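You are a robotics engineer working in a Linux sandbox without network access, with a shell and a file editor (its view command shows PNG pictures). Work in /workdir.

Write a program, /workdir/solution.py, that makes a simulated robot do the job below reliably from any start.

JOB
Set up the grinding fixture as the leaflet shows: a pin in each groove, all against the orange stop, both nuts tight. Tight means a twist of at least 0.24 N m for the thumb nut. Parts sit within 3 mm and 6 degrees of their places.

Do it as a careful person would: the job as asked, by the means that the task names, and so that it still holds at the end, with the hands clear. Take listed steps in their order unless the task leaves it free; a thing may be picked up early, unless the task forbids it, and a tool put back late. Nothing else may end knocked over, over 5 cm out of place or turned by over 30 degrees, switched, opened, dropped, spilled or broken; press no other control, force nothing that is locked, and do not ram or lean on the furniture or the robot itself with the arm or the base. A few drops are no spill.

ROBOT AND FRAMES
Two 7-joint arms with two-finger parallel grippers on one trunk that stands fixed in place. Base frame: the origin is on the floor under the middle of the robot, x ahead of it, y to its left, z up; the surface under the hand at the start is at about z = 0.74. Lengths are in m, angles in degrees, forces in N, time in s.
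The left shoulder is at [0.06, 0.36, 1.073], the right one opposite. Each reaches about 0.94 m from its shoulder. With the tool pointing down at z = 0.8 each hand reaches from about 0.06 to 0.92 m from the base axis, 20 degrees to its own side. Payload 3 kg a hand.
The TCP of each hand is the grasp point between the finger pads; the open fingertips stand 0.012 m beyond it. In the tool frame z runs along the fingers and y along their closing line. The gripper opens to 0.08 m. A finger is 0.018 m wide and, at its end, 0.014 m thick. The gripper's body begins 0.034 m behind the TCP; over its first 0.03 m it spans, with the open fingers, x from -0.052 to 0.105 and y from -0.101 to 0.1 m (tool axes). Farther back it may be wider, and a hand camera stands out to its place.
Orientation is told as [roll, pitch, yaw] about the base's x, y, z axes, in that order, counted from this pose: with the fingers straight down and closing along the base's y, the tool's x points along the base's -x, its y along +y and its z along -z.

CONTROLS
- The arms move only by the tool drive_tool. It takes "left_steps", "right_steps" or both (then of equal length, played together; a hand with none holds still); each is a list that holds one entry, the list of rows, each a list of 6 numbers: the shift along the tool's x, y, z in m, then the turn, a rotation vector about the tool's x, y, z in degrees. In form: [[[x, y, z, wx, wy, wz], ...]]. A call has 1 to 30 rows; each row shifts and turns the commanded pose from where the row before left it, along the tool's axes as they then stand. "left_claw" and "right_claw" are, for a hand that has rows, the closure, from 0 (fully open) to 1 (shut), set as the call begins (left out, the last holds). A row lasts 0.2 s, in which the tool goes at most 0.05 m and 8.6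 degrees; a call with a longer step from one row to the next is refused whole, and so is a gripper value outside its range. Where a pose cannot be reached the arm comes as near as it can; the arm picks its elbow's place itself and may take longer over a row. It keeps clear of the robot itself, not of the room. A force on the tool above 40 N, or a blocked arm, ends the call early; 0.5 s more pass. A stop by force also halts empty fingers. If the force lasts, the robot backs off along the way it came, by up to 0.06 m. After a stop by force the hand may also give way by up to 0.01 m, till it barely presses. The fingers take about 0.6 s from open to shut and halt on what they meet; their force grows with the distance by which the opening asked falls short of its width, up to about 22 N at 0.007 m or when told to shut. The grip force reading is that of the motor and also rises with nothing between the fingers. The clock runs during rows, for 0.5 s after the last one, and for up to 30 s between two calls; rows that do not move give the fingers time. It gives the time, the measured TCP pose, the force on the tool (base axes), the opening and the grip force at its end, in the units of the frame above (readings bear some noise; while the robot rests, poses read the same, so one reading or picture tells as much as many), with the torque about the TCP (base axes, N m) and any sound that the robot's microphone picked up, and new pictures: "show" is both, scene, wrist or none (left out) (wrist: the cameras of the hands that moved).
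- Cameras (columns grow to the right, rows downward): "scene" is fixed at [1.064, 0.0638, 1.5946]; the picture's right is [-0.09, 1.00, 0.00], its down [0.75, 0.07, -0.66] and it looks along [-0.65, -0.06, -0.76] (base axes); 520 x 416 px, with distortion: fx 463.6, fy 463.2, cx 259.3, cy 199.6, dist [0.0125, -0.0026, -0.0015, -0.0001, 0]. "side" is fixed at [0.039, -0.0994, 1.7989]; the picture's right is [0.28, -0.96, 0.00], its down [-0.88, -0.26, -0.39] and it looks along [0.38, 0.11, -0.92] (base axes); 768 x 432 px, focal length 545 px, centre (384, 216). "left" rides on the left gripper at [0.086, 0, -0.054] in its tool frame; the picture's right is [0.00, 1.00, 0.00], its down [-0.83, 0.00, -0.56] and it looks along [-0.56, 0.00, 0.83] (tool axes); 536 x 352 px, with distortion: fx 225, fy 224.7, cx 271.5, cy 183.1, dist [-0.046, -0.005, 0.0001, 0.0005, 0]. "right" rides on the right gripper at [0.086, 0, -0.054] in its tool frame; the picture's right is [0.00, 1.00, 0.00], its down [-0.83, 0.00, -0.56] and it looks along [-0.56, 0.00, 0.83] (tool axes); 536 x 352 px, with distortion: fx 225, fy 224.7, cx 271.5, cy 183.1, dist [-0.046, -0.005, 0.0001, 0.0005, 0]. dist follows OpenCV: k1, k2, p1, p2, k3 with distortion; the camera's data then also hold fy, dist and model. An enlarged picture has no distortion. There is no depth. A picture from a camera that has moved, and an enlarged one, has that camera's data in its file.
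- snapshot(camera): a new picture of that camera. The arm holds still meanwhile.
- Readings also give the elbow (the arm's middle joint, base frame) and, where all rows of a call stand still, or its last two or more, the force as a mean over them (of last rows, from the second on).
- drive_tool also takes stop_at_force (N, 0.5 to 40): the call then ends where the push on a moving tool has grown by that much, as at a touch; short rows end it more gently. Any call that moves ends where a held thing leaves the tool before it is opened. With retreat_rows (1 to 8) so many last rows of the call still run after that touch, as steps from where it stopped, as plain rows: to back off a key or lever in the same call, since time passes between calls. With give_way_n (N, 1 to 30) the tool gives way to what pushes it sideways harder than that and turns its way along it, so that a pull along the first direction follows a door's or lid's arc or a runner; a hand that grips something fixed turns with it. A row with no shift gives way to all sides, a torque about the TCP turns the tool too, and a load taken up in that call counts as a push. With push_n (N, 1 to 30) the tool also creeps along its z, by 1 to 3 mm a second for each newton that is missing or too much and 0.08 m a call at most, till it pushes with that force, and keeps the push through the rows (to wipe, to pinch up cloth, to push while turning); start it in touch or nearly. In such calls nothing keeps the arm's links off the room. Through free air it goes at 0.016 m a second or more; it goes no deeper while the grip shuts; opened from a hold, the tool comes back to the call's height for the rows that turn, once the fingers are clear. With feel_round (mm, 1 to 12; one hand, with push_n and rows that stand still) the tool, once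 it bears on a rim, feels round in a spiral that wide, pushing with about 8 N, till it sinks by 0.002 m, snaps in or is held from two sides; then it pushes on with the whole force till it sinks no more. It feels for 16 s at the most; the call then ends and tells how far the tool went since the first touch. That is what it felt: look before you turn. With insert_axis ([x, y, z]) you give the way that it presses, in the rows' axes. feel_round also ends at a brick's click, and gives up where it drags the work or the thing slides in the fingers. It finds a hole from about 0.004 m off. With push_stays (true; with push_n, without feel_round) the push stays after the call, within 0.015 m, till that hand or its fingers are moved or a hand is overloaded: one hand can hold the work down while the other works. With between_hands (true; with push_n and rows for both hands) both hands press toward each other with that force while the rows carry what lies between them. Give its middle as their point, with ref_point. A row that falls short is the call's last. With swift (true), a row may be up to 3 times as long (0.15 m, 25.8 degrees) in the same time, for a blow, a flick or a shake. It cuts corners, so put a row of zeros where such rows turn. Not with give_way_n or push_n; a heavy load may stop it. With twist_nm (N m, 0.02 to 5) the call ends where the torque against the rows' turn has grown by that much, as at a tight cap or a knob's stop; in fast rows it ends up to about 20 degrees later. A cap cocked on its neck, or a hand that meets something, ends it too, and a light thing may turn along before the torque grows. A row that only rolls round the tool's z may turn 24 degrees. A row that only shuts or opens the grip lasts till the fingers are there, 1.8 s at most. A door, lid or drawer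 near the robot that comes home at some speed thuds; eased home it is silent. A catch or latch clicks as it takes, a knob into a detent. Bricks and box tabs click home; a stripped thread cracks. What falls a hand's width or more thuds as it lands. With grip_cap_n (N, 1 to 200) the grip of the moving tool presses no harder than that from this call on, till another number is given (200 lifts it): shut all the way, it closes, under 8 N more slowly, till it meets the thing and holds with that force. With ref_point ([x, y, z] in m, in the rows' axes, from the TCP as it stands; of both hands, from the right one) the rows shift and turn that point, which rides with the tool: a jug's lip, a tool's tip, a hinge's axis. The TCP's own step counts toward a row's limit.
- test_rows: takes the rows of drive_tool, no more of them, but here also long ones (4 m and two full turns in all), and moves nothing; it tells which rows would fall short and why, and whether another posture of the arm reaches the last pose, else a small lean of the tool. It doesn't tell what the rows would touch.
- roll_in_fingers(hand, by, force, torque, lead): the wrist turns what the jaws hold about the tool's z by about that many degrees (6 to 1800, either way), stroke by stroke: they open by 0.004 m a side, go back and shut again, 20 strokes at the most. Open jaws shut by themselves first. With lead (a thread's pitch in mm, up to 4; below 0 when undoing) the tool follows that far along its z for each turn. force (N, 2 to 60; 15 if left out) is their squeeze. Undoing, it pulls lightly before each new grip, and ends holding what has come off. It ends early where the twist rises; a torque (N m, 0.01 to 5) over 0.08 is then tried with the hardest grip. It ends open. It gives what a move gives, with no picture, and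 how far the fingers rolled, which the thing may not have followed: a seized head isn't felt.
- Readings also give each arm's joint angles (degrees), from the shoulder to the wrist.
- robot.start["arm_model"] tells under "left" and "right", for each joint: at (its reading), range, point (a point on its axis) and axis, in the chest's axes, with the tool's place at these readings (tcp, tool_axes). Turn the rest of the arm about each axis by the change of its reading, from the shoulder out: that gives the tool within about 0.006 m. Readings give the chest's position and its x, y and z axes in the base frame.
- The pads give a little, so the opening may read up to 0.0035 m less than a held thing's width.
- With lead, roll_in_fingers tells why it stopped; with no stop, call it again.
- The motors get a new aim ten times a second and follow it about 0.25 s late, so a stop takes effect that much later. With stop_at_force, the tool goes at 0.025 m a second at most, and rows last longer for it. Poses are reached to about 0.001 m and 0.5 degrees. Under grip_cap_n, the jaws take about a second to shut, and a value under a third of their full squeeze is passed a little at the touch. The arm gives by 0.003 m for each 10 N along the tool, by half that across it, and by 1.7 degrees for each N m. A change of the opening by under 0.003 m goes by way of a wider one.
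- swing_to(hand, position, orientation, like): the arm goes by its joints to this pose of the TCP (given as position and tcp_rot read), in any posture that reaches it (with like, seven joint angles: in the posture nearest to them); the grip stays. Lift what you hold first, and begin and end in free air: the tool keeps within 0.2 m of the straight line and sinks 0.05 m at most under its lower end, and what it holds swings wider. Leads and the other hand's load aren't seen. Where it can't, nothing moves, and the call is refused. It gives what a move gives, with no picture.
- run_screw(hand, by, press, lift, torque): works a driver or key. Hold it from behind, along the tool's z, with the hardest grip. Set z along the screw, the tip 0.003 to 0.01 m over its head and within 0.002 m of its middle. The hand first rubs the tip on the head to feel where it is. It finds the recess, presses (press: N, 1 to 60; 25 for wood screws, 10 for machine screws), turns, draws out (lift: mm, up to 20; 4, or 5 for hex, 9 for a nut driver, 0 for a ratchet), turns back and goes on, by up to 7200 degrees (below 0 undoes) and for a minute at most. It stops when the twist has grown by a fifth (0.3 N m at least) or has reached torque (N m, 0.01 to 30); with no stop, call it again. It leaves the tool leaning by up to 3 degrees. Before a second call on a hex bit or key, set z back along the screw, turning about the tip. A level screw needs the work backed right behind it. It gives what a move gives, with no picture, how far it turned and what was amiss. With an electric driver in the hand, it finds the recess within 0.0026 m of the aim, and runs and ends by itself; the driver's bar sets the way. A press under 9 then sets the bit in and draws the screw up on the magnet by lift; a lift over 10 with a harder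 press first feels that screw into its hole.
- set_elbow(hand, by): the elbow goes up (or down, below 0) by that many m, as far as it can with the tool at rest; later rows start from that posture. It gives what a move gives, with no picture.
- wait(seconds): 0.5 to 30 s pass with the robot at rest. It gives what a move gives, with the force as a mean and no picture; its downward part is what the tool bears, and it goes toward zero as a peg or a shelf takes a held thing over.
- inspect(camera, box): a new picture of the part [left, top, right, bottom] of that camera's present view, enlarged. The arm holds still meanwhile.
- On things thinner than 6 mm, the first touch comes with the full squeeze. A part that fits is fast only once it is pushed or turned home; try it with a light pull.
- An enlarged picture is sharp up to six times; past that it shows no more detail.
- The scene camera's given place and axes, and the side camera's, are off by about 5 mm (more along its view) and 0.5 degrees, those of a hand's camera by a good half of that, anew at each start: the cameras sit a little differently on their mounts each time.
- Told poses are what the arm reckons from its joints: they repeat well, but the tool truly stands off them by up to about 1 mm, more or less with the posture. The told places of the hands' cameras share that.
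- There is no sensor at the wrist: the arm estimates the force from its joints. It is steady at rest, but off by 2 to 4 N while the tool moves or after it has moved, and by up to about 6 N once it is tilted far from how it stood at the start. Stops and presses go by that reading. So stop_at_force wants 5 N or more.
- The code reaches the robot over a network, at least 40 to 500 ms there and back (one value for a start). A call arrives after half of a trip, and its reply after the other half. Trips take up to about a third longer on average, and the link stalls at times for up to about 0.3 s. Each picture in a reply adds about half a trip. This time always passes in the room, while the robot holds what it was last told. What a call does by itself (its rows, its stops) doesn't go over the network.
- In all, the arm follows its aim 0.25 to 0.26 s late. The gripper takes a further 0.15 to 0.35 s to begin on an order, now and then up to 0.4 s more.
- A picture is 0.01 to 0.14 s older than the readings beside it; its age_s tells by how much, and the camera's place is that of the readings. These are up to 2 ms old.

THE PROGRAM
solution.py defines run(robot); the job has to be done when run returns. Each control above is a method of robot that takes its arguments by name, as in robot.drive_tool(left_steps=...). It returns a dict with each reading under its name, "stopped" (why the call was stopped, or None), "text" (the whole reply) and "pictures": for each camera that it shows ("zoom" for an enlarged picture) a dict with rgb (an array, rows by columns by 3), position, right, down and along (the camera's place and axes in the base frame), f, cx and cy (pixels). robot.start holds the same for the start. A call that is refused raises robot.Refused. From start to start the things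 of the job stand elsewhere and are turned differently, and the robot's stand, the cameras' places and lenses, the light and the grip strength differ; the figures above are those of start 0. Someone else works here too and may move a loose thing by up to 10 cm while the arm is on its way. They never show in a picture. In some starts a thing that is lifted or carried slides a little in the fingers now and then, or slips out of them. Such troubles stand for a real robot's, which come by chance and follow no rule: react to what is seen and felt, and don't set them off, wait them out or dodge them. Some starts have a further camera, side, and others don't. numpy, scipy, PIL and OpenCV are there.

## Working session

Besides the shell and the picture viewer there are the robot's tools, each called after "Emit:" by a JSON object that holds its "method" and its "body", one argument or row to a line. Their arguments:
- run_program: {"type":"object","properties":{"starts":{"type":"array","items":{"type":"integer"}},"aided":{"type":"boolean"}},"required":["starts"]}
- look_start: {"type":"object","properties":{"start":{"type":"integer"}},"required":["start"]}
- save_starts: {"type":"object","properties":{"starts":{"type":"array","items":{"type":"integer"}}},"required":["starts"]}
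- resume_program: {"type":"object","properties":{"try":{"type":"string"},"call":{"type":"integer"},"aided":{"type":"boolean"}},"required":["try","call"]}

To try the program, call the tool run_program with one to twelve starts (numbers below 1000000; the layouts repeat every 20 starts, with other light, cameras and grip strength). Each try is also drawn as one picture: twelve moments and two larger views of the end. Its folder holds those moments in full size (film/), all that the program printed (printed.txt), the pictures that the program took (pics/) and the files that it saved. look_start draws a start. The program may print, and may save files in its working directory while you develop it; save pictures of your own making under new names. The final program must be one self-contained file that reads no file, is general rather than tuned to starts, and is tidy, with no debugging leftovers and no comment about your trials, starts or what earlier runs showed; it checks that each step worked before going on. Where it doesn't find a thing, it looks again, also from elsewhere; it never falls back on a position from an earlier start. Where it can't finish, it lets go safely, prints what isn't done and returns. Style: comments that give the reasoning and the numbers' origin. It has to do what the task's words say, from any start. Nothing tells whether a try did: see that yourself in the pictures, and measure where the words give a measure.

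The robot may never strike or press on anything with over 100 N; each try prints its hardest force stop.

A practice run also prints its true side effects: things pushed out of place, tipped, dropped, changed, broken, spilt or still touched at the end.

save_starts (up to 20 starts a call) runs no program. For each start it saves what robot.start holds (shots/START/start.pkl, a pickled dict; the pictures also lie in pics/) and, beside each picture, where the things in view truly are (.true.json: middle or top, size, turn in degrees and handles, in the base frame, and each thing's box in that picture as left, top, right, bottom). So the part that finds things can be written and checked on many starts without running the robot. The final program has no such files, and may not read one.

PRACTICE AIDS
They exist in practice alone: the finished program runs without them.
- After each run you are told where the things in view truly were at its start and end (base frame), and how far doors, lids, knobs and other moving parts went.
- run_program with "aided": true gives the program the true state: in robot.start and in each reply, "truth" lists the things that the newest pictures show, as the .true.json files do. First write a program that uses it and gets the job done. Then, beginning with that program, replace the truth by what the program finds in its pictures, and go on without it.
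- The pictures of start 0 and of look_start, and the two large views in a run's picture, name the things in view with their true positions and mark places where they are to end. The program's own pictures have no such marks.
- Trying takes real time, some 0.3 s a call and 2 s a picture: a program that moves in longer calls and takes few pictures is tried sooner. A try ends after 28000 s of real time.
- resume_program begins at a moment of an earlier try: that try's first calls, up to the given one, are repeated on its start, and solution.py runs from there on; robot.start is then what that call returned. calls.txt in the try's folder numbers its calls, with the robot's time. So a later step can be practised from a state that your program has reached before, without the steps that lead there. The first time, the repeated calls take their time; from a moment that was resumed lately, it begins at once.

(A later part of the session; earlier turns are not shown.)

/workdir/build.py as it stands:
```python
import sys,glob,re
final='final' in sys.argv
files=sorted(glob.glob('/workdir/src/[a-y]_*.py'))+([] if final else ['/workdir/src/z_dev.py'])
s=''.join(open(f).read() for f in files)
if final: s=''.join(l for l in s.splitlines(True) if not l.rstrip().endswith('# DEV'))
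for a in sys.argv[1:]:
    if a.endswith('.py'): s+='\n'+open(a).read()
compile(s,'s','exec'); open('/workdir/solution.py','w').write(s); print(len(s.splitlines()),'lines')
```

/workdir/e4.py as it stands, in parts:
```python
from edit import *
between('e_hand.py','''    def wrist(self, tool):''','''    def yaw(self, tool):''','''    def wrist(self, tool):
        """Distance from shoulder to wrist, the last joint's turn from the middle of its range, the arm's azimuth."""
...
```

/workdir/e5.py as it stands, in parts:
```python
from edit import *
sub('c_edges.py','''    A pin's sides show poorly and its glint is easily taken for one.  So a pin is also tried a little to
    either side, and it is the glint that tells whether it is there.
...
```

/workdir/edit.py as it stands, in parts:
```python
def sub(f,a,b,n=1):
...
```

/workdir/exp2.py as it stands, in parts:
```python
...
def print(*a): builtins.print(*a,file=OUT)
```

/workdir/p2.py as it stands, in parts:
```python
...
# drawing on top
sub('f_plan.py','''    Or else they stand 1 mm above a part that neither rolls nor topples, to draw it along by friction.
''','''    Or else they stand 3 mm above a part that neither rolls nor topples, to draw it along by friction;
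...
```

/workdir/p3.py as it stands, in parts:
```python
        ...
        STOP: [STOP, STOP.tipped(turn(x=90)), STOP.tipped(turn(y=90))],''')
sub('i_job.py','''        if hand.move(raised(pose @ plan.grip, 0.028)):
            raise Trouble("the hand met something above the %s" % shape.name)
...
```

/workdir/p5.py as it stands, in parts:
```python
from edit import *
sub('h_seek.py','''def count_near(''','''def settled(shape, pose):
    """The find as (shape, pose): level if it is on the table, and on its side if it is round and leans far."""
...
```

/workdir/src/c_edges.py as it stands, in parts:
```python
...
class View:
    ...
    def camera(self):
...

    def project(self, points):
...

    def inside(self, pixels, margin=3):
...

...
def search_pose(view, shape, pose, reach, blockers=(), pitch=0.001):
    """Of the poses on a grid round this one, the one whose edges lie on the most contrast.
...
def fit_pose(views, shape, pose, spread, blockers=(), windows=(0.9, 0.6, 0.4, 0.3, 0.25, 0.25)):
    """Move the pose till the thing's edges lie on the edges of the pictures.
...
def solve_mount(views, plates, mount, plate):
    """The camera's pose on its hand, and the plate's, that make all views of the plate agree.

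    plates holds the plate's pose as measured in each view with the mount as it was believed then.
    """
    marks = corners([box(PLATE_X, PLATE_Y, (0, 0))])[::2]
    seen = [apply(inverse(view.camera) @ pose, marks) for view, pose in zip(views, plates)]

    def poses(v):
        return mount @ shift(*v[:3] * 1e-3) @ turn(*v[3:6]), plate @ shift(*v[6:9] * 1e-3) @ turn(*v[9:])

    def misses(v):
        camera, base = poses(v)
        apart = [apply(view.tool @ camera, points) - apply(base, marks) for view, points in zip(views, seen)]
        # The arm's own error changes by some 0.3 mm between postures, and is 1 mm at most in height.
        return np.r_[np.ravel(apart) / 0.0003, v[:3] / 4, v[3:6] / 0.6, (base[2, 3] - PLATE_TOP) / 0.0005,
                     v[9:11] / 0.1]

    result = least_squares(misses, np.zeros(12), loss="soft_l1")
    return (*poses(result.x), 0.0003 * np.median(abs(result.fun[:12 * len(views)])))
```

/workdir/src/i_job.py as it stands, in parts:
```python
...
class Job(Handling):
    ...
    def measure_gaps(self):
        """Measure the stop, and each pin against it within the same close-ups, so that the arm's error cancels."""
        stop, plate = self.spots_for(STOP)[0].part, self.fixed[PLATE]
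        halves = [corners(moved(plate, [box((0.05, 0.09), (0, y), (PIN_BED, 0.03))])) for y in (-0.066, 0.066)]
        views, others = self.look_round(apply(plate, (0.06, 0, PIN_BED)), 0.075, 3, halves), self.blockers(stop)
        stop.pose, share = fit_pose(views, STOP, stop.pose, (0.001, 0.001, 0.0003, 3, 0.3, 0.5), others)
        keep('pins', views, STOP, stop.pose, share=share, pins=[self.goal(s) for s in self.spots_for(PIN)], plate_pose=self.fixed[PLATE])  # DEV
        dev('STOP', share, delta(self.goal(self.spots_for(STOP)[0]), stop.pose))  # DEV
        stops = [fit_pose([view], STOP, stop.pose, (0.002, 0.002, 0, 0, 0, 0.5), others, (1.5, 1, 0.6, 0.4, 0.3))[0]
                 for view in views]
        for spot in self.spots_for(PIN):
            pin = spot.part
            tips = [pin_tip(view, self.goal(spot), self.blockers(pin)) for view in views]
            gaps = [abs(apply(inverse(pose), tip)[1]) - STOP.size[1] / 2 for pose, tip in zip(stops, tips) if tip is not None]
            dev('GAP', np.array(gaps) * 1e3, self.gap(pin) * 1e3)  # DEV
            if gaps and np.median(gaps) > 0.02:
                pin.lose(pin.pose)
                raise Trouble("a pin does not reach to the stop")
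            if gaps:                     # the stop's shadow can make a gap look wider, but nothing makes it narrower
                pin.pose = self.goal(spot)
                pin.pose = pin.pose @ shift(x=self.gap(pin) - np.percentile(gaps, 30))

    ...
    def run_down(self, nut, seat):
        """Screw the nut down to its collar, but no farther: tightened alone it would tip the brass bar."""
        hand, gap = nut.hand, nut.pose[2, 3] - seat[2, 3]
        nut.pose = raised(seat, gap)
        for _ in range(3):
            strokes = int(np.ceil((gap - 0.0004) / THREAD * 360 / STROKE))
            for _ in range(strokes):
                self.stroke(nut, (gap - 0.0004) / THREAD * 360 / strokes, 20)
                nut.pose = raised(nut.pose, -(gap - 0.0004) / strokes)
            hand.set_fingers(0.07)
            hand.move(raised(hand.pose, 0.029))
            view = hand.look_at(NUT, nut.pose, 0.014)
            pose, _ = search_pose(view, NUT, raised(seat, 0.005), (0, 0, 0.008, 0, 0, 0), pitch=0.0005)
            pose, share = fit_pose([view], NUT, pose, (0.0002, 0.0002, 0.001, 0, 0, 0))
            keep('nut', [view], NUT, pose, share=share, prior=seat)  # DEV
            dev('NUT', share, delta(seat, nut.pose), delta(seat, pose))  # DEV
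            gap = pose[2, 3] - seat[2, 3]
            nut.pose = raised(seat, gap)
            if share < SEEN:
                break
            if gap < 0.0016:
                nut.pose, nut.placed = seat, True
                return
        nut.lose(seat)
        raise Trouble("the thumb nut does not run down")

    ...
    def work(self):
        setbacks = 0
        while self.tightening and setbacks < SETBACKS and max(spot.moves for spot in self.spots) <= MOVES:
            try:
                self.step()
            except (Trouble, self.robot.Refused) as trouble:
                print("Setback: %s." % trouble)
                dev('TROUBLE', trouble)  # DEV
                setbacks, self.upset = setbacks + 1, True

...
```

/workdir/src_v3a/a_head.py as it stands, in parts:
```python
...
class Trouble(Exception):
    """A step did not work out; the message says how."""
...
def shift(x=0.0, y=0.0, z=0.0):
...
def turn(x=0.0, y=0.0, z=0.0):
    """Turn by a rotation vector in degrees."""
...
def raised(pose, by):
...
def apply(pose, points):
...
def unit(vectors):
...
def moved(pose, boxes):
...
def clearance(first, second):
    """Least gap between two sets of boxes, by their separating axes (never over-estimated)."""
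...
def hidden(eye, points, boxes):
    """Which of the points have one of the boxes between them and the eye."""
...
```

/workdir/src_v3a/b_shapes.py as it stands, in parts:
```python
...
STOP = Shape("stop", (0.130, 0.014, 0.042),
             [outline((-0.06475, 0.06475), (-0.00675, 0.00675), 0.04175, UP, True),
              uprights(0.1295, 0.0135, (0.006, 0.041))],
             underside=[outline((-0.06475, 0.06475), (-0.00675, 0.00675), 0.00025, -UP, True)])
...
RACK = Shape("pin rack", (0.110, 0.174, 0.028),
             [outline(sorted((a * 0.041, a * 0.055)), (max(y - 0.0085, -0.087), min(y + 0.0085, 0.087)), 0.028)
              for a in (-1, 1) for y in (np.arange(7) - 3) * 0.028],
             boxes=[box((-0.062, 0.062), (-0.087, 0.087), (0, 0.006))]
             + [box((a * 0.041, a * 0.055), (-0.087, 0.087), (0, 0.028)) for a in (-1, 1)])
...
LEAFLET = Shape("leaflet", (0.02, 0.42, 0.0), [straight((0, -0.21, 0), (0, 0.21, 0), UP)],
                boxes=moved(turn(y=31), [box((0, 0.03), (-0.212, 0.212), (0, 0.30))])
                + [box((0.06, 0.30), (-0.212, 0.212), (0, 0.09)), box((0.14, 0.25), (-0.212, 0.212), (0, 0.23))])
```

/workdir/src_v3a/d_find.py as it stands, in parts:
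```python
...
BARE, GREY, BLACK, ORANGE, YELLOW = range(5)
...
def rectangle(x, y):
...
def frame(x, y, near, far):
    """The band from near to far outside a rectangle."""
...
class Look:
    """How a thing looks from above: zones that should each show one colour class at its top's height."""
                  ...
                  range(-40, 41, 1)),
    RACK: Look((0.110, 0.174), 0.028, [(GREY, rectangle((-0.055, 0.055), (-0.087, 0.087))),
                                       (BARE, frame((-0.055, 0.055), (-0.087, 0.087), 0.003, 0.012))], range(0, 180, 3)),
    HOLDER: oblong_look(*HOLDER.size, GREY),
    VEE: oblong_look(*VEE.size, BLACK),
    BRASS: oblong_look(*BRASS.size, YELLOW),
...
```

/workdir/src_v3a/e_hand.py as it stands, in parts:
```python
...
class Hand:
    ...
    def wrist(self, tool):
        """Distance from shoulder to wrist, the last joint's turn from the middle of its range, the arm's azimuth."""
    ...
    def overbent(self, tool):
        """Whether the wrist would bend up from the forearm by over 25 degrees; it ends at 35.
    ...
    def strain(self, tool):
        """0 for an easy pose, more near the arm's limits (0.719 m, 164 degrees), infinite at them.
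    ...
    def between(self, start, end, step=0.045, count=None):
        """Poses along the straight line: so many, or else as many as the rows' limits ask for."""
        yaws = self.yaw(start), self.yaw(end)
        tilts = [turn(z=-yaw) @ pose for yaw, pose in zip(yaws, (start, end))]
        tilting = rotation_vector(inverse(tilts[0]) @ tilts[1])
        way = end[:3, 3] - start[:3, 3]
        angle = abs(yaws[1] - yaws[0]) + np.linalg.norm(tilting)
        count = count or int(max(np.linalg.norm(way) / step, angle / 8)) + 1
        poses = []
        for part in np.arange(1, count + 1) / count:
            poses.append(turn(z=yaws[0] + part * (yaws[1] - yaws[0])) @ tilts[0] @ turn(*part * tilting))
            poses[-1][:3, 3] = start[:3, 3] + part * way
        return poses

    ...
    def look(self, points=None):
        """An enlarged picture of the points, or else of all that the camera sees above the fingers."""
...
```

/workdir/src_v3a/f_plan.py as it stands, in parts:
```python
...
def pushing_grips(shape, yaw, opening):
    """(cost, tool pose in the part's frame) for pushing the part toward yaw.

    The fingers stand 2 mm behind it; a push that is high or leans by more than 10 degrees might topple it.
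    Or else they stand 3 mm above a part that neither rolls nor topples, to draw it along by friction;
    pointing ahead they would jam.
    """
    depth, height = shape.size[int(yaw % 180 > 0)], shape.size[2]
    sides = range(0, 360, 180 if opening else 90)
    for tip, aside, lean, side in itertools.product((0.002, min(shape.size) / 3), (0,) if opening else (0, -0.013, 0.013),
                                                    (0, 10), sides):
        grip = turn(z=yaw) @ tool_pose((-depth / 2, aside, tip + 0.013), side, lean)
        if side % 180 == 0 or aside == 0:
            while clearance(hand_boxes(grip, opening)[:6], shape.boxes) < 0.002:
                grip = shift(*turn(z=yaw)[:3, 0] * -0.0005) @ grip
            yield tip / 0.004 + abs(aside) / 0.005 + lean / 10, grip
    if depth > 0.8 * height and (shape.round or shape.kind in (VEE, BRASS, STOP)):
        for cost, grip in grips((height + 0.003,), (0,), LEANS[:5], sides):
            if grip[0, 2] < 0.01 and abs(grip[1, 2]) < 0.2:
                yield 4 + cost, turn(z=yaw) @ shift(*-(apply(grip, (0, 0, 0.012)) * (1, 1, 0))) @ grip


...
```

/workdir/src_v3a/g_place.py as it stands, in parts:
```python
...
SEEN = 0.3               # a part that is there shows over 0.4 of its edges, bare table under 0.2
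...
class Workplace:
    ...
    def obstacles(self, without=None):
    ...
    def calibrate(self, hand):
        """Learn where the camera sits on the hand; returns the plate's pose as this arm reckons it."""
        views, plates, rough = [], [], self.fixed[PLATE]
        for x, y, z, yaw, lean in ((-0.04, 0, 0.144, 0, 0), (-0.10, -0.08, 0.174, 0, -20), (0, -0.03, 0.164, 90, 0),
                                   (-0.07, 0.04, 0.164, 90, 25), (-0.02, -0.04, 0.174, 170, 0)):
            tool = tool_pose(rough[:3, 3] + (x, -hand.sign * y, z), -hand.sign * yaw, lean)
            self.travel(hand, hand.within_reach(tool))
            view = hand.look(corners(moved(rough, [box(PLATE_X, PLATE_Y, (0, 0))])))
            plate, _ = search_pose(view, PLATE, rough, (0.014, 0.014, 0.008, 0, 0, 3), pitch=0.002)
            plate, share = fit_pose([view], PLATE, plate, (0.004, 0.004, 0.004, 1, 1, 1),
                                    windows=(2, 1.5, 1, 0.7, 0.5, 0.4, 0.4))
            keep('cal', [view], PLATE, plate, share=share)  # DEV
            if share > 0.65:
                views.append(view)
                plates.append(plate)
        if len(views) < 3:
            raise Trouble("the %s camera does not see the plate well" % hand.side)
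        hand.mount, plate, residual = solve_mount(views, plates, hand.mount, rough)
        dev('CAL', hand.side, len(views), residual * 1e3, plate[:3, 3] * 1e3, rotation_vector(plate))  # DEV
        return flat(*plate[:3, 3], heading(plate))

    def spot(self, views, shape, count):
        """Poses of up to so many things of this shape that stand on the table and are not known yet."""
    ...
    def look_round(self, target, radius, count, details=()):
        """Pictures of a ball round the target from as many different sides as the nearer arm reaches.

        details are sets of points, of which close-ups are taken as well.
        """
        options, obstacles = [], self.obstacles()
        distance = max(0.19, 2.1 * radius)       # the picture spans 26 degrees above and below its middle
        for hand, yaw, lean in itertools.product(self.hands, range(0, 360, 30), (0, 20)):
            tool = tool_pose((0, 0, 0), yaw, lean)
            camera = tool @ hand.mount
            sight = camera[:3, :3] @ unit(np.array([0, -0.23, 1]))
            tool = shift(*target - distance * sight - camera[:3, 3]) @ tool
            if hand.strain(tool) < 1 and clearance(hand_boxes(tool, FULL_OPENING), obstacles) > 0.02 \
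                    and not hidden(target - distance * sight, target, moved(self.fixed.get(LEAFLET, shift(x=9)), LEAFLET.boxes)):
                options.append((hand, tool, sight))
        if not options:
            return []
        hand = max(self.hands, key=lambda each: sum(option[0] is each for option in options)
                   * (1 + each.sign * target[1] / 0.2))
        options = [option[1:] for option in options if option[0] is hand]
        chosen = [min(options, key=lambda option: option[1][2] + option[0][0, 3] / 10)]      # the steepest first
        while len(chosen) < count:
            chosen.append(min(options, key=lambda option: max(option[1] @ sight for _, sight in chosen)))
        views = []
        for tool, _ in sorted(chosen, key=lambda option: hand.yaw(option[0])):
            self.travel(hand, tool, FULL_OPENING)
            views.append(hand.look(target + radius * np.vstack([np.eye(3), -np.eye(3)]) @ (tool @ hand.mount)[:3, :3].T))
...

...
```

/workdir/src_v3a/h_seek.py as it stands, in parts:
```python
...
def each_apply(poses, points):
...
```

```bash
cd /workdir && grep -E "TROUBLE|SEEK|PLAN|PUT|NUDGE|FORCED|GAP|LOOK. pin|AUDIT pin|HELD pin|CHECK|PUSH|PLATE" runs/033_start84/dev.txt | cut -c1-170 | awk '/FORCED brass/{f=1} f' | head -70
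```

```text
FORCED brass bar 23 36 [552.27 -75.36 802.16]
TROUBLE the brass bar slipped out of the fingers
PLATE 0.861 [-0.05  0.17  0.  ][-0.    0.    0.02]
SEEK brass bar [552.27 -75.36 760.  ] 0.115 (0.94, 1, '[525. -80. 738.]') (0.82, 1, '[528. -79. 739.]') (0.84, 1, '[530. -88. 737.]')
SEEK brass bar [525.48 -80.28 748.9 ] 0.040 (0.91, 1, '[525. -81. 739.]') (0.92, 1, '[526. -80. 740.]') (0.8, 1, '[522. -73. 739.]')
AUDIT pin 0.920 0.762
AUDIT pin 0.920 0.882
AUDIT pin 0.920 0.950
AUDIT pin 0.919 0.856
AUDIT pin 0.920 0.934
AUDIT pin 0.920 0.016906118
SEEK pin [631.9  -30.14 760.  ] 0.115 (0.62, 0, '[600. -22. 777.]') (0.17, 0, '[631.  34. 778.]') (0.16, 0, '[631.  34. 778.]')
SEEK pin [600.29 -21.75 780.27] 0.040 (0.64, 0, '[600. -21. 778.]') (0.54, 0, '[617. -23. 776.]') (0.45, 0, '[615. -21. 780.]')
PLAN pin left 0.398 [-69.   0.   7.] lean -0.000 at [600.01 -20.88 778.18]
LOOK1 pin 0.989 [-0.32 -0.39  0.26][ 0.   -0.    0.51]
LOOK2 pin 1.080 [-0.07  0.09  0.05][ 0.   -0.   -0.04]
HELD pin 0.978 0.657 [-0.04  0.16  0.  ][-0.    0.11  0.04]
PUSH 21.237 [ 0.07  0.19 -0.  ][0. 0. 0.]
CHECK pin 0.918 [0.3  0.3  0.03][-0.02  0.   -0.21]
GAP [-0.34 -0.22 -0.8  -0.4  -0.47 -0.03] -0.519
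GAP [23.14 23.06 23.01 23.02 23.17 23.14] -0.015
TROUBLE a pin does not reach to the stop
PLATE 0.886 [0.01 0.11 0.  ][0.   0.   0.09]
SEEK pin [631.47  -8.14 760.  ] 0.115 (0.59, 0, '[624. -13. 774.]') (0.38, 0, '[631. -13. 777.]') (0.27, 0, '[640. -15. 774.]')
SEEK pin [623.68 -12.62 777.13] 0.040 (0.64, 0, '[623. -13. 776.]') (0.34, 0, '[632. -11. 780.]') (0.31, 0, '[635. -16. 777.]')
AUDIT pin 0.920 0.869
AUDIT pin 0.920 0.906
AUDIT pin 0.919 0.836
AUDIT pin 0.920 0.919
AUDIT pin 0.901 0.880
PLAN pin left 12.797 [60.    0.   15.38] lean 10.000 at [623.02 -12.72 776.17]
LOOK1 pin 0.906 [ 0.22  0.05 -0.01][-0.    0.    0.01]
LOOK2 pin 0.875 [ 0.05  0.09 -0.07][ 0.    0.   -0.12]
PUT pin 3.083 22 [ 655. -200.  740.] 180.000
PLAN pin right 1.733 [-69.    0.   12.5] lean -0.000 at [ 655.63 -200.02  740.  ]
LOOK1 pin 0.845 [ 1.01 -1.48  0.02][ 0.   -0.   -0.85]
LOOK2 pin 0.686 [-0.13  1.62 -0.01][0.   0.   0.13]
HELD pin 0.896 0.873 [-0.03  0.05  0.04][-0.    0.36  0.02]
PUSH 21.825 [-0.09  0.    0.3 ][0. 0. 0.]
CHECK pin 0.902 [ 0.64 -0.14  0.02][ 0.01  0.   -0.19]
GAP [-0.25 -0.14 -0.15 -0.14 -0.69  0.02] -0.409
GAP [-0.26 -0.21 -0.38 -0.27 -0.6   0.01] -0.803
GAP [ 0.42  0.62  0.48  0.4  -0.02  0.3 ] -0.272
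GAP [-0.09  0.02 -0.16 -0.08 -0.43  0.11] -0.430
GAP [-0.3  -0.15 -0.2  -0.13 -0.64 -0.06] -0.326
GAP [-0.12  0.18  0.06  0.11 -0.35  0.07] -0.147
PLAN brass bar right 5.064 [36.    0.   18.88] lean -10.000 at [525.19 -80.56 740.  ]
PUT brass bar 0.642 6 [480.   0. 740.] 135.000
PLAN brass bar left 0.070 [-8.    0.   88.95] lean -80.000 at [479.49   0.31 740.  ]
PUT brass bar 1.329 3 [ 530. -175.  740.] 45.000
PLAN brass bar right 0.832 [ 0.  0. 18.] lean -0.000 at [ 529.69 -174.4   740.  ]
TROUBLE the brass bar is not where it was
PLATE 0.806 [ 0.04 -0.08  0.  ][ 0.   -0.    0.04]
SEEK brass bar [ 529.96 -174.85  760.  ] 0.115 (0.95, 0, '[ 469. -241.  739.]') (0.78, 0, '[ 469. -240.  740.]') (0.76, 0, '[ 471. -242.  739.]')
SEEK brass bar [ 469.31 -241.07  747.4 ] 0.040 (0.97, 0, '[ 470. -241.  740.]') (0.74, 0, '[ 462. -249.  740.]') (0.74, 0, '[ 477. -234.  740.]')
AUDIT pin 0.920 0.840
AUDIT pin 0.920 0.881
AUDIT pin 0.920 0.882
AUDIT pin 0.919 0.801
AUDIT pin 0.920 0.923
AUDIT pin 0.920 0.856
GAP [-0.19 -0.07 -0.18 -0.11 -0.1   0.37] -0.086
GAP [-0.22 -0.07 -0.29 -0.19 -0.12  0.27] -0.223
GAP [0.55 0.73 0.49 0.54 0.56 0.67] 0.444
GAP [ 0.03  0.12 -0.12  0.09  0.04  0.68] -0.040
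GAP [-0.1   0.01 -0.04 -0.04 -0.08  0.4 ] -0.175
GAP [-0.03  0.3   0.24  0.33  0.    0.43] 0.040
PLAN brass bar right 0.820 [ 0.  0. 18.] lean -0.000 at [ 469.58 -241.3   740.  ]
TROUBLE the brass bar slipped out of the fingers
PLATE 0.897 [-0.14  0.07  0.  ][ 0.   -0.   -0.04]
```

```bash
cd /workdir && python3 build.py final && cat > lint.py <<'EOF'
import ast,collections,re
s=open('solution.py').read(); t=ast.parse(s)
use=collections.Counter()
for n in ast.walk(t):
    if isinstance(n,ast.Name) and isinstance(n.ctx,ast.Load): use[n.id]+=1
    if isinstance(n,ast.Attribute) and isinstance(n.ctx,ast.Load): use[n.attr]+=1
for n in ast.walk(t):
    if isinstance(n,(ast.FunctionDef,ast.ClassDef)) and not use[n.name] and not n.name.startswith('__'): print('unused def',n.name,n.lineno)
    if isinstance(n,ast.Name) and isinstance(n.ctx,ast.Store) and not use[n.id] and n.id!='_': print('unused name',n.id,n.lineno)
    if isinstance(n,ast.Attribute) and isinstance(n.ctx,ast.Store) and not use[n.attr]: print('unused attr',n.attr,n.lineno)
    if isinstance(n,ast.alias) and not use[n.asname or n.name]: print('unused import',n.name)
    if isinstance(n,ast.FunctionDef):
        L={m.id for m in ast.walk(n) if isinstance(m,ast.Name) and isinstance(m.ctx,ast.Load)}
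        S={m.id for m in ast.walk(n) if isinstance(m,ast.Name) and isinstance(m.ctx,ast.Store)}|{a.arg for a in n.args.args}
        for k in S-L-{'_','self'}: print('unused local',n.name,k)
import builtins
D={n.name for n in ast.walk(t) if isinstance(n,(ast.FunctionDef,ast.ClassDef))}|{n.id for n in ast.walk(t) if isinstance(n,ast.Name) and isinstance(n.ctx,ast.Store)}|{n.arg for n in ast.walk(t) if isinstance(n,ast.arg)}|{n.asname or n.name for n in ast.walk(t) if isinstance(n,ast.alias)}|{n.name for n in ast.walk(t) if isinstance(n,ast.ExceptHandler)}
for n in ast.walk(t):
    if isinstance(n,ast.Name) and n.id not in D and not hasattr(builtins,n.id): print('undefined',n.id,n.lineno)
for i,l in enumerate(s.splitlines(),1):
    if len(l)>120: print('long',i,len(l),l.strip()[:150])
    if l!=l.rstrip(): print('trail',i)
print(re.findall(r'(?i)#.*\b(?:trial|start \d|runs?|tries)\b.*',s))
EOF
python3 lint.py; cat edit.py
```

```text
2231 lines
unused def run 2224
unused local calibrate residual
unused local measure_gaps share
unused name residual 1262
long 716 121 (BARE, frame((-0.055, 0.055), (-0.087, 0.087), 0.003, 0.012))], range(0, 180, 3)),
long 797 124 if not 0.225 < distance < 0.716 or abs(joint) > 152 or across > 0.22 or (tool[2, 2] > -0.9 and self.overbent(tool)):
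long 799 127 failed = sum(abs(tool - pose)[:2, 3].max() < 0.015 and abs(tool - pose)[:3, :3].max() < 0.15 for pose in self.failures)
long 1016 124 strains = [hand.strain(tool) + abs(hand.wrist(tool)[1]) / 400 + 20 * abs(tool[2, 1]) for tool in np.array(poses) @ grip]
long 1079 122 for tip, aside, lean, side in itertools.product((0.002, min(shape.size) / 3), (0,) if opening else (0, -0.013, 0.013),
long 1279 126 if score > 0.15 and all(clearance(moved(pose, shape.boxes), moved(each, shape.boxes)) > -0.003 for each in poses):
long 1335 129 and not hidden(target - distance * sight, target, moved(self.fixed.get(LEAFLET, shift(x=9)), LEAFLET.boxes)):
long 1348 121 views.append(hand.look(target + radius * np.vstack([np.eye(3), -np.eye(3)]) @ (tool @ hand.mount)[:3, :3].T))
long 1369 122 rack, share = fit_pose([view], RACK, rack, (0.003, 0.003, 0.0005, 0, 0, 2), windows=(1.5, 1, 0.6, 0.4, 0.3, 0.25))
long 1387 121 starts = [old] + [search_pose(view, PLATE, old, (0.036, 0.036, 0, 0, 0, 10), covers, 0.003)[0] for view in views]
long 1402 126 shown, whole = (sum(len(view.edges(part.shape, part.pose, boxes)[0]) for view in views) for boxes in (others, ()))
long 1458 127 return [points[int(row), int(column)] for (column, row), area in zip(middles[1:], stats[1:, cv2.CC_STAT_AREA]) if area > 8]
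long 1520 123 along = unit(view.project(apply(typical, own + 1e-4 * directions)) - view.project(apply(typical, own)))
long 1695 125 slid, _ = max((search_pose(view, shape, raised(hand.pose @ turn(y=tilt) @ hand.held, -0.006), (0, 0, 0.006, 0, 0, 0))
long 1784 121 if plan.cost > 8 and shape.kind.round and not shape.round:       # lying on its side, it can be taken by its ends
long 1876 124 if not view.inside(view.project(points)).all() or hidden(view.camera[:3, 3], ridge[along[12] < 0.0745], blockers).any():
long 2061 126 gaps = [abs(apply(inverse(pose), tip)[1]) - STOP.size[1] / 2 for pose, tip in zip(stops, tips) if tip is not None]
[]
def sub(f,a,b,n=1):
    s=open('/workdir/src/'+f).read(); assert s.count(a)>=1,(f,a[:60]); open('/workdir/src/'+f,'w').write(s.replace(a,b) if n==0 else s.replace(a,b,n))
def between(f,a,b,new):
    """replace from the start of a up to (not including) b"""
    s=open('/workdir/src/'+f).read(); i=s.index(a); j=s.index(b,i+len(a)) if b else len(s); open('/workdir/src/'+f,'w').write(s[:i]+new+s[j:])
```

```bash
cd /workdir && cat runs/02[6-9]*/dev.txt runs/033*/dev.txt | grep -E "^STOP " | awk '{print $2}' | sort -n | head -5 | xargs; cat runs/02[0-9]*/dev.txt runs/033*/dev.txt | grep -E "^CAL " | awk '{print $4}' | sort -n | tail -5 | xargs;  cat runs/02[0-9]*/dev.txt runs/033*/dev.txt | grep -E "^CAL " | awk '{print $3}' | sort -n | uniq -c | xargs; cat runs/02[6-9]*/dev.txt runs/033*/dev.txt | grep -E "^TROUBLE" | sort | uniq -c | sort -rn; cat runs/02[6-9]*/dev.txt runs/033*/dev.txt | grep -A12 Traceback | head -30
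```

```text
0.539 0.555 0.589 0.615 0.629
0.185 0.186 0.191 0.201 0.203
3 4 159 5
     23 TROUBLE the vee bar is nowhere to be seen
     21 TROUBLE no hand can get at the pin
     20 TROUBLE the brass bar slipped out of the fingers
     19 TROUBLE the pin slipped out of the fingers
     19 TROUBLE the dowel slipped out of the fingers
     18 TROUBLE the collar slipped out of the fingers
     16 TROUBLE the thumb nut slipped out of the fingers
     15 TROUBLE the stop slipped out of the fingers
     12 TROUBLE the vee bar slipped out of the fingers
     10 TROUBLE the right hand did not get there (out of reach)
      9 TROUBLE the vee bar is not where it was
      8 TROUBLE the pin is not where it was
      8 TROUBLE no hand can get at the collar
      6 TROUBLE the vee bar could not be pushed clear
      6 TROUBLE the fingers missed the pin
      5 TROUBLE no hand can get at the stop
      5 TROUBLE a thumb nut does not come tight
      4 TROUBLE the stop is not in its place
      4 TROUBLE the stop did not go in as it was held
      4 TROUBLE the collar is not where it was
      4 TROUBLE the brass bar is not where it was
      4 TROUBLE no hand can get at the dowel
      3 TROUBLE the pin did not go in as it was held
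      3 TROUBLE the dowel is not where it was
      2 TROUBLE the hand met something at the dowel
      1 TROUBLE there is no free way for the right hand
      1 TROUBLE the thumb nut is not where it was
      1 TROUBLE the thumb nut does not run down
      1 TROUBLE the right hand did not get there (stopped in row 1 (right hand): the force on the tool changed by as much as was asked; the commanded pose now lies on the row's line, as far along as the tool got)
      1 TROUBLE the pin is not in its place
      1 TROUBLE the fingers missed the vee bar
      1 TROUBLE the fingers missed the thumb nut
      1 TROUBLE the fingers missed the stop
      1 TROUBLE the fingers did not get round the pin
      1 TROUBLE the dowel is not in its place
      1 TROUBLE the dowel did not go in as it was held
      1 TROUBLE the collar could not be pushed clear
      1 TROUBLE the brass bar did not go in as it was held
      1 TROUBLE a pin does not stay against the stop
      1 TROUBLE a pin does not reach to the stop
Traceback (most recent call last):
  File "solution.py", line 2254, in run
    try: real_run(Counting(robot))
         ~~~~~~~~^^^^^^^^^^^^^^^^^
  File "solution.py", line 2289, in real_run
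    normal_run(robot)
    ~~~~~~~~~~^^^^^^^
  File "solution.py", line 2218, in run
    job.work()
    ~~~~~~~~^^
  File "solution.py", line 2199, in work
    self.step()
    ~~~~~~~~~^^
--
Traceback (most recent call last):
  File "solution.py", line 2254, in run
    try: real_run(Counting(robot))
         ~~~~~~~~^^^^^^^^^^^^^^^^^
  File "solution.py", line 2289, in real_run
    normal_run(robot)
    ~~~~~~~~~~^^^^^^^
  File "solution.py", line 2218, in run
    job.work()
    ~~~~~~~~^^
  File "solution.py", line 2199, in work
    self.step()
    ~~~~~~~~~^^
```

```bash
cd /workdir && grep -l Traceback runs/02[6-9]*/dev.txt runs/033*/dev.txt; cat runs/02[6-9]*/dev.txt runs/033*/dev.txt | grep -A40 Traceback | grep -E "^(\w+Error|cv2|  File)" | tail -12; grep -c TROUBLE runs/028*/dev.txt runs/033*/dev.txt | sed 's/runs\///; s/\/dev.txt//' | xargs
```

```text
runs/028_start60/dev.txt
runs/028_start79/dev.txt
  File "solution.py", line 2254, in run
  File "solution.py", line 2289, in real_run
  File "solution.py", line 2218, in run
  File "solution.py", line 2199, in work
  File "solution.py", line 2292, in step
RuntimeError: cap
  File "solution.py", line 2254, in run
  File "solution.py", line 2289, in real_run
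  File "solution.py", line 2218, in run
  File "solution.py", line 2199, in work
  File "solution.py", line 2292, in step
RuntimeError: cap
028_start60:5 028_start62:3 028_start63:10 028_start66:5 028_start68:7 028_start69:5 028_start71:6 028_start72:12 028_start73:4 028_start75:10 028_start77:4 028_start79:9 033_start60:6 033_start72:3 033_start79:5 033_start81:4 033_start82:5 033_start84:13 033_start85:8 033_start87:8 033_start90:6 033_start94:3 033_start96:3 033_start98:4
```

```bash
cd /workdir && cat > e6.py <<'EOF'
from edit import *
sub('d_find.py','''    RACK: Look((0.110, 0.174), 0.028, [(GREY, rectangle((-0.055, 0.055), (-0.087, 0.087))),
                                       (BARE, frame((-0.055, 0.055), (-0.087, 0.087), 0.003, 0.012))], range(0, 180, 3)),
''','''    RACK: Look((0.110, 0.174), 0.028, [(GREY, rectangle((-0.055, 0.055), (-0.087, 0.087))),
                                       (BARE, frame((-0.055, 0.055), (-0.087, 0.087), 0.003, 0.012))],
               range(0, 180, 3)),
''')
sub('e_hand.py','''        if not 0.225 < distance < 0.716 or abs(joint) > 152 or across > 0.22 or (tool[2, 2] > -0.9 and self.overbent(tool)):
            return np.inf
        failed = sum(abs(tool - pose)[:2, 3].max() < 0.015 and abs(tool - pose)[:3, :3].max() < 0.15 for pose in self.failures)
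''','''        if not 0.225 < distance < 0.716 or abs(joint) > 152 or across > 0.22 \\
                or (tool[2, 2] > -0.9 and self.overbent(tool)):
            return np.inf
        failed = sum(abs(tool - pose)[:2, 3].max() < 0.015 and abs(tool - pose)[:3, :3].max() < 0.15
                     for pose in self.failures)
''')
sub('f_plan.py','''    strains = [hand.strain(tool) + abs(hand.wrist(tool)[1]) / 400 + 20 * abs(tool[2, 1]) for tool in np.array(poses) @ grip]
''','''    strains = [hand.strain(tool) + abs(hand.wrist(tool)[1]) / 400 + 20 * abs(tool[2, 1])
               for tool in np.array(poses) @ grip]
''')
sub('f_plan.py','''    sides = range(0, 360, 180 if opening else 90)
    for tip, aside, lean, side in itertools.product((0.002, min(shape.size) / 3), (0,) if opening else (0, -0.013, 0.013),
                                                    (0, 10), sides):
''','''    asides, sides = ((0,), (0, 180)) if opening else ((0, -0.013, 0.013), (0, 90, 180, 270))
    for tip, aside, lean, side in itertools.product((0.002, min(shape.size) / 3), asides, (0, 10), sides):
''')
sub('g_place.py','''        poses = []
        for score, pose in sorted(found, key=lambda each: -each[0]):
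            if score > 0.15 and all(clearance(moved(pose, shape.boxes), moved(each, shape.boxes)) > -0.003 for each in poses):
                poses.append(pose)
''','''        poses, taken = [], []
        for score, pose in sorted(found, key=lambda each: -each[0]):
            if score > 0.15 and clearance(moved(pose, shape.boxes), taken) > -0.003:
                poses.append(pose)
                taken += moved(pose, shape.boxes)
''')
sub('g_place.py','''        options, obstacles = [], self.obstacles()
        distance''','''        options, obstacles = [], self.obstacles()
        leaflet = moved(self.fixed[LEAFLET], LEAFLET.boxes) if LEAFLET in self.fixed else []
        distance''')
sub('g_place.py','moved(self.fixed.get(LEAFLET, shift(x=9)), LEAFLET.boxes)','leaflet')
sub('g_place.py','''            views.append(hand.look(target + radius * np.vstack([np.eye(3), -np.eye(3)]) @ (tool @ hand.mount)[:3, :3].T))
            views += [hand.look(points) for points in details]
''','''            axes = (tool @ hand.mount)[:3, :3].T
            views += [hand.look(points) for points in (target + radius * np.vstack([axes, -axes]), *details)]
''')
sub('g_place.py','''(0.003, 0.003, 0.0005, 0, 0, 2), windows=(1.5, 1, 0.6, 0.4, 0.3, 0.25))''','''(0.003, 0.003, 0.0005, 0, 0, 2),
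                               windows=(1.5, 1, 0.6, 0.4, 0.3, 0.25))''')
sub('g_place.py','''covers, 0.003)[0] for view in views]''','''covers, 0.003)[0]
                          for view in views]''')
sub('g_place.py','''for view in views) for boxes in (others, ()))''','''for view in views)
                            for boxes in (others, ()))''')
sub('g_place.py','''        hand.mount, plate, residual = solve_mount(views, plates, hand.mount, rough)
''','''        mount, plate, residual = solve_mount(views, plates, hand.mount, rough)
        if residual > 0.0006:            # twice what the arm's own error explains
            raise Trouble("the %s camera's views of the plate disagree" % hand.side)
        hand.mount = mount
''')
sub('c_edges.py','''    """The camera's pose on its hand, and the plate's, that make all views of the plate agree.
''','''    """The camera's pose on its hand and the plate's that make all views agree best, and the miss that is left.
''')
sub('h_seek.py','''    return [points[int(row), int(column)] for (column, row), area in zip(middles[1:], stats[1:, cv2.CC_STAT_AREA]) if area > 8]
''','''    return [points[int(row), int(column)] for column, row in middles[1:][stats[1:, cv2.CC_STAT_AREA] > 8]]
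''')
sub('h_seek.py','''                    along = unit(view.project(apply(typical, own + 1e-4 * directions)) - view.project(apply(typical, own)))
                    pixels = view.project(each_apply(poses, own))
''','''                    ends = view.project(apply(typical, [own, own + 1e-4 * directions]))
                    pixels, along = view.project(each_apply(poses, own)), unit(ends[1] - ends[0])
''')
sub('i_job.py','''        slid, _ = max((search_pose(view, shape, raised(hand.pose @ turn(y=tilt) @ hand.held, -0.006), (0, 0, 0.006, 0, 0, 0))
                       for tilt in ((0,) if shape.round else np.arange(-10, 10.1, 0.5))), key=lambda each: each[1])
''','''        tilted = [hand.pose @ turn(y=tilt) @ hand.held for tilt in ((0,) if shape.round else np.arange(-10, 10.1, 0.5))]
        slid, _ = max((search_pose(view, shape, raised(pose, -0.006), (0, 0, 0.006, 0, 0, 0)) for pose in tilted),
                      key=lambda each: each[1])
''')
sub('i_job.py','''and not shape.round:       # lying on its side, it can be taken by its ends''','''and not shape.round:     # on its side, it can be taken by its ends''')
sub('i_job.py','''    if not view.inside(view.project(points)).all() or hidden(view.camera[:3, 3], ridge[along[12] < 0.0745], blockers).any():
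''','''    if not view.inside(view.project(points)).all() \\
            or hidden(view.camera[:3, 3], ridge[along[12] < 0.0745], blockers).any():
''')
sub('i_job.py','''for pose, tip in zip(stops, tips) if tip is not None]''','''for pose, tip in zip(stops, tips)
                    if tip is not None]''')
sub('i_job.py','''[1]) - STOP.size[1] / 2 for pose, tip in zip(stops, tips)
                    if tip is not None]''','''[1]) - STOP.size[1] / 2
                    for pose, tip in zip(stops, tips) if tip is not None]''')
sub('i_job.py','''        stops = [fit_pose([view], STOP''','''        if share < SEEN:
            raise Trouble("the stop does not show behind the pins")
        stops = [fit_pose([view], STOP''')
sub('i_job.py','''            except (Trouble, self.robot.Refused) as trouble:
                print("Setback''','''            except (Trouble, self.robot.Refused, ValueError, cv2.error) as trouble:      # or a useless picture
                print("Setback''')
EOF
python3 e6.py && python3 build.py final && python3 lint.py; grep -n "clearance" src/a_head.py | head -3
```

```text
2247 lines
unused def run 2240
[]
98:def clearance(first, second):
```

```bash
cd /workdir && python3 build.py
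```

```text
2323 lines
```

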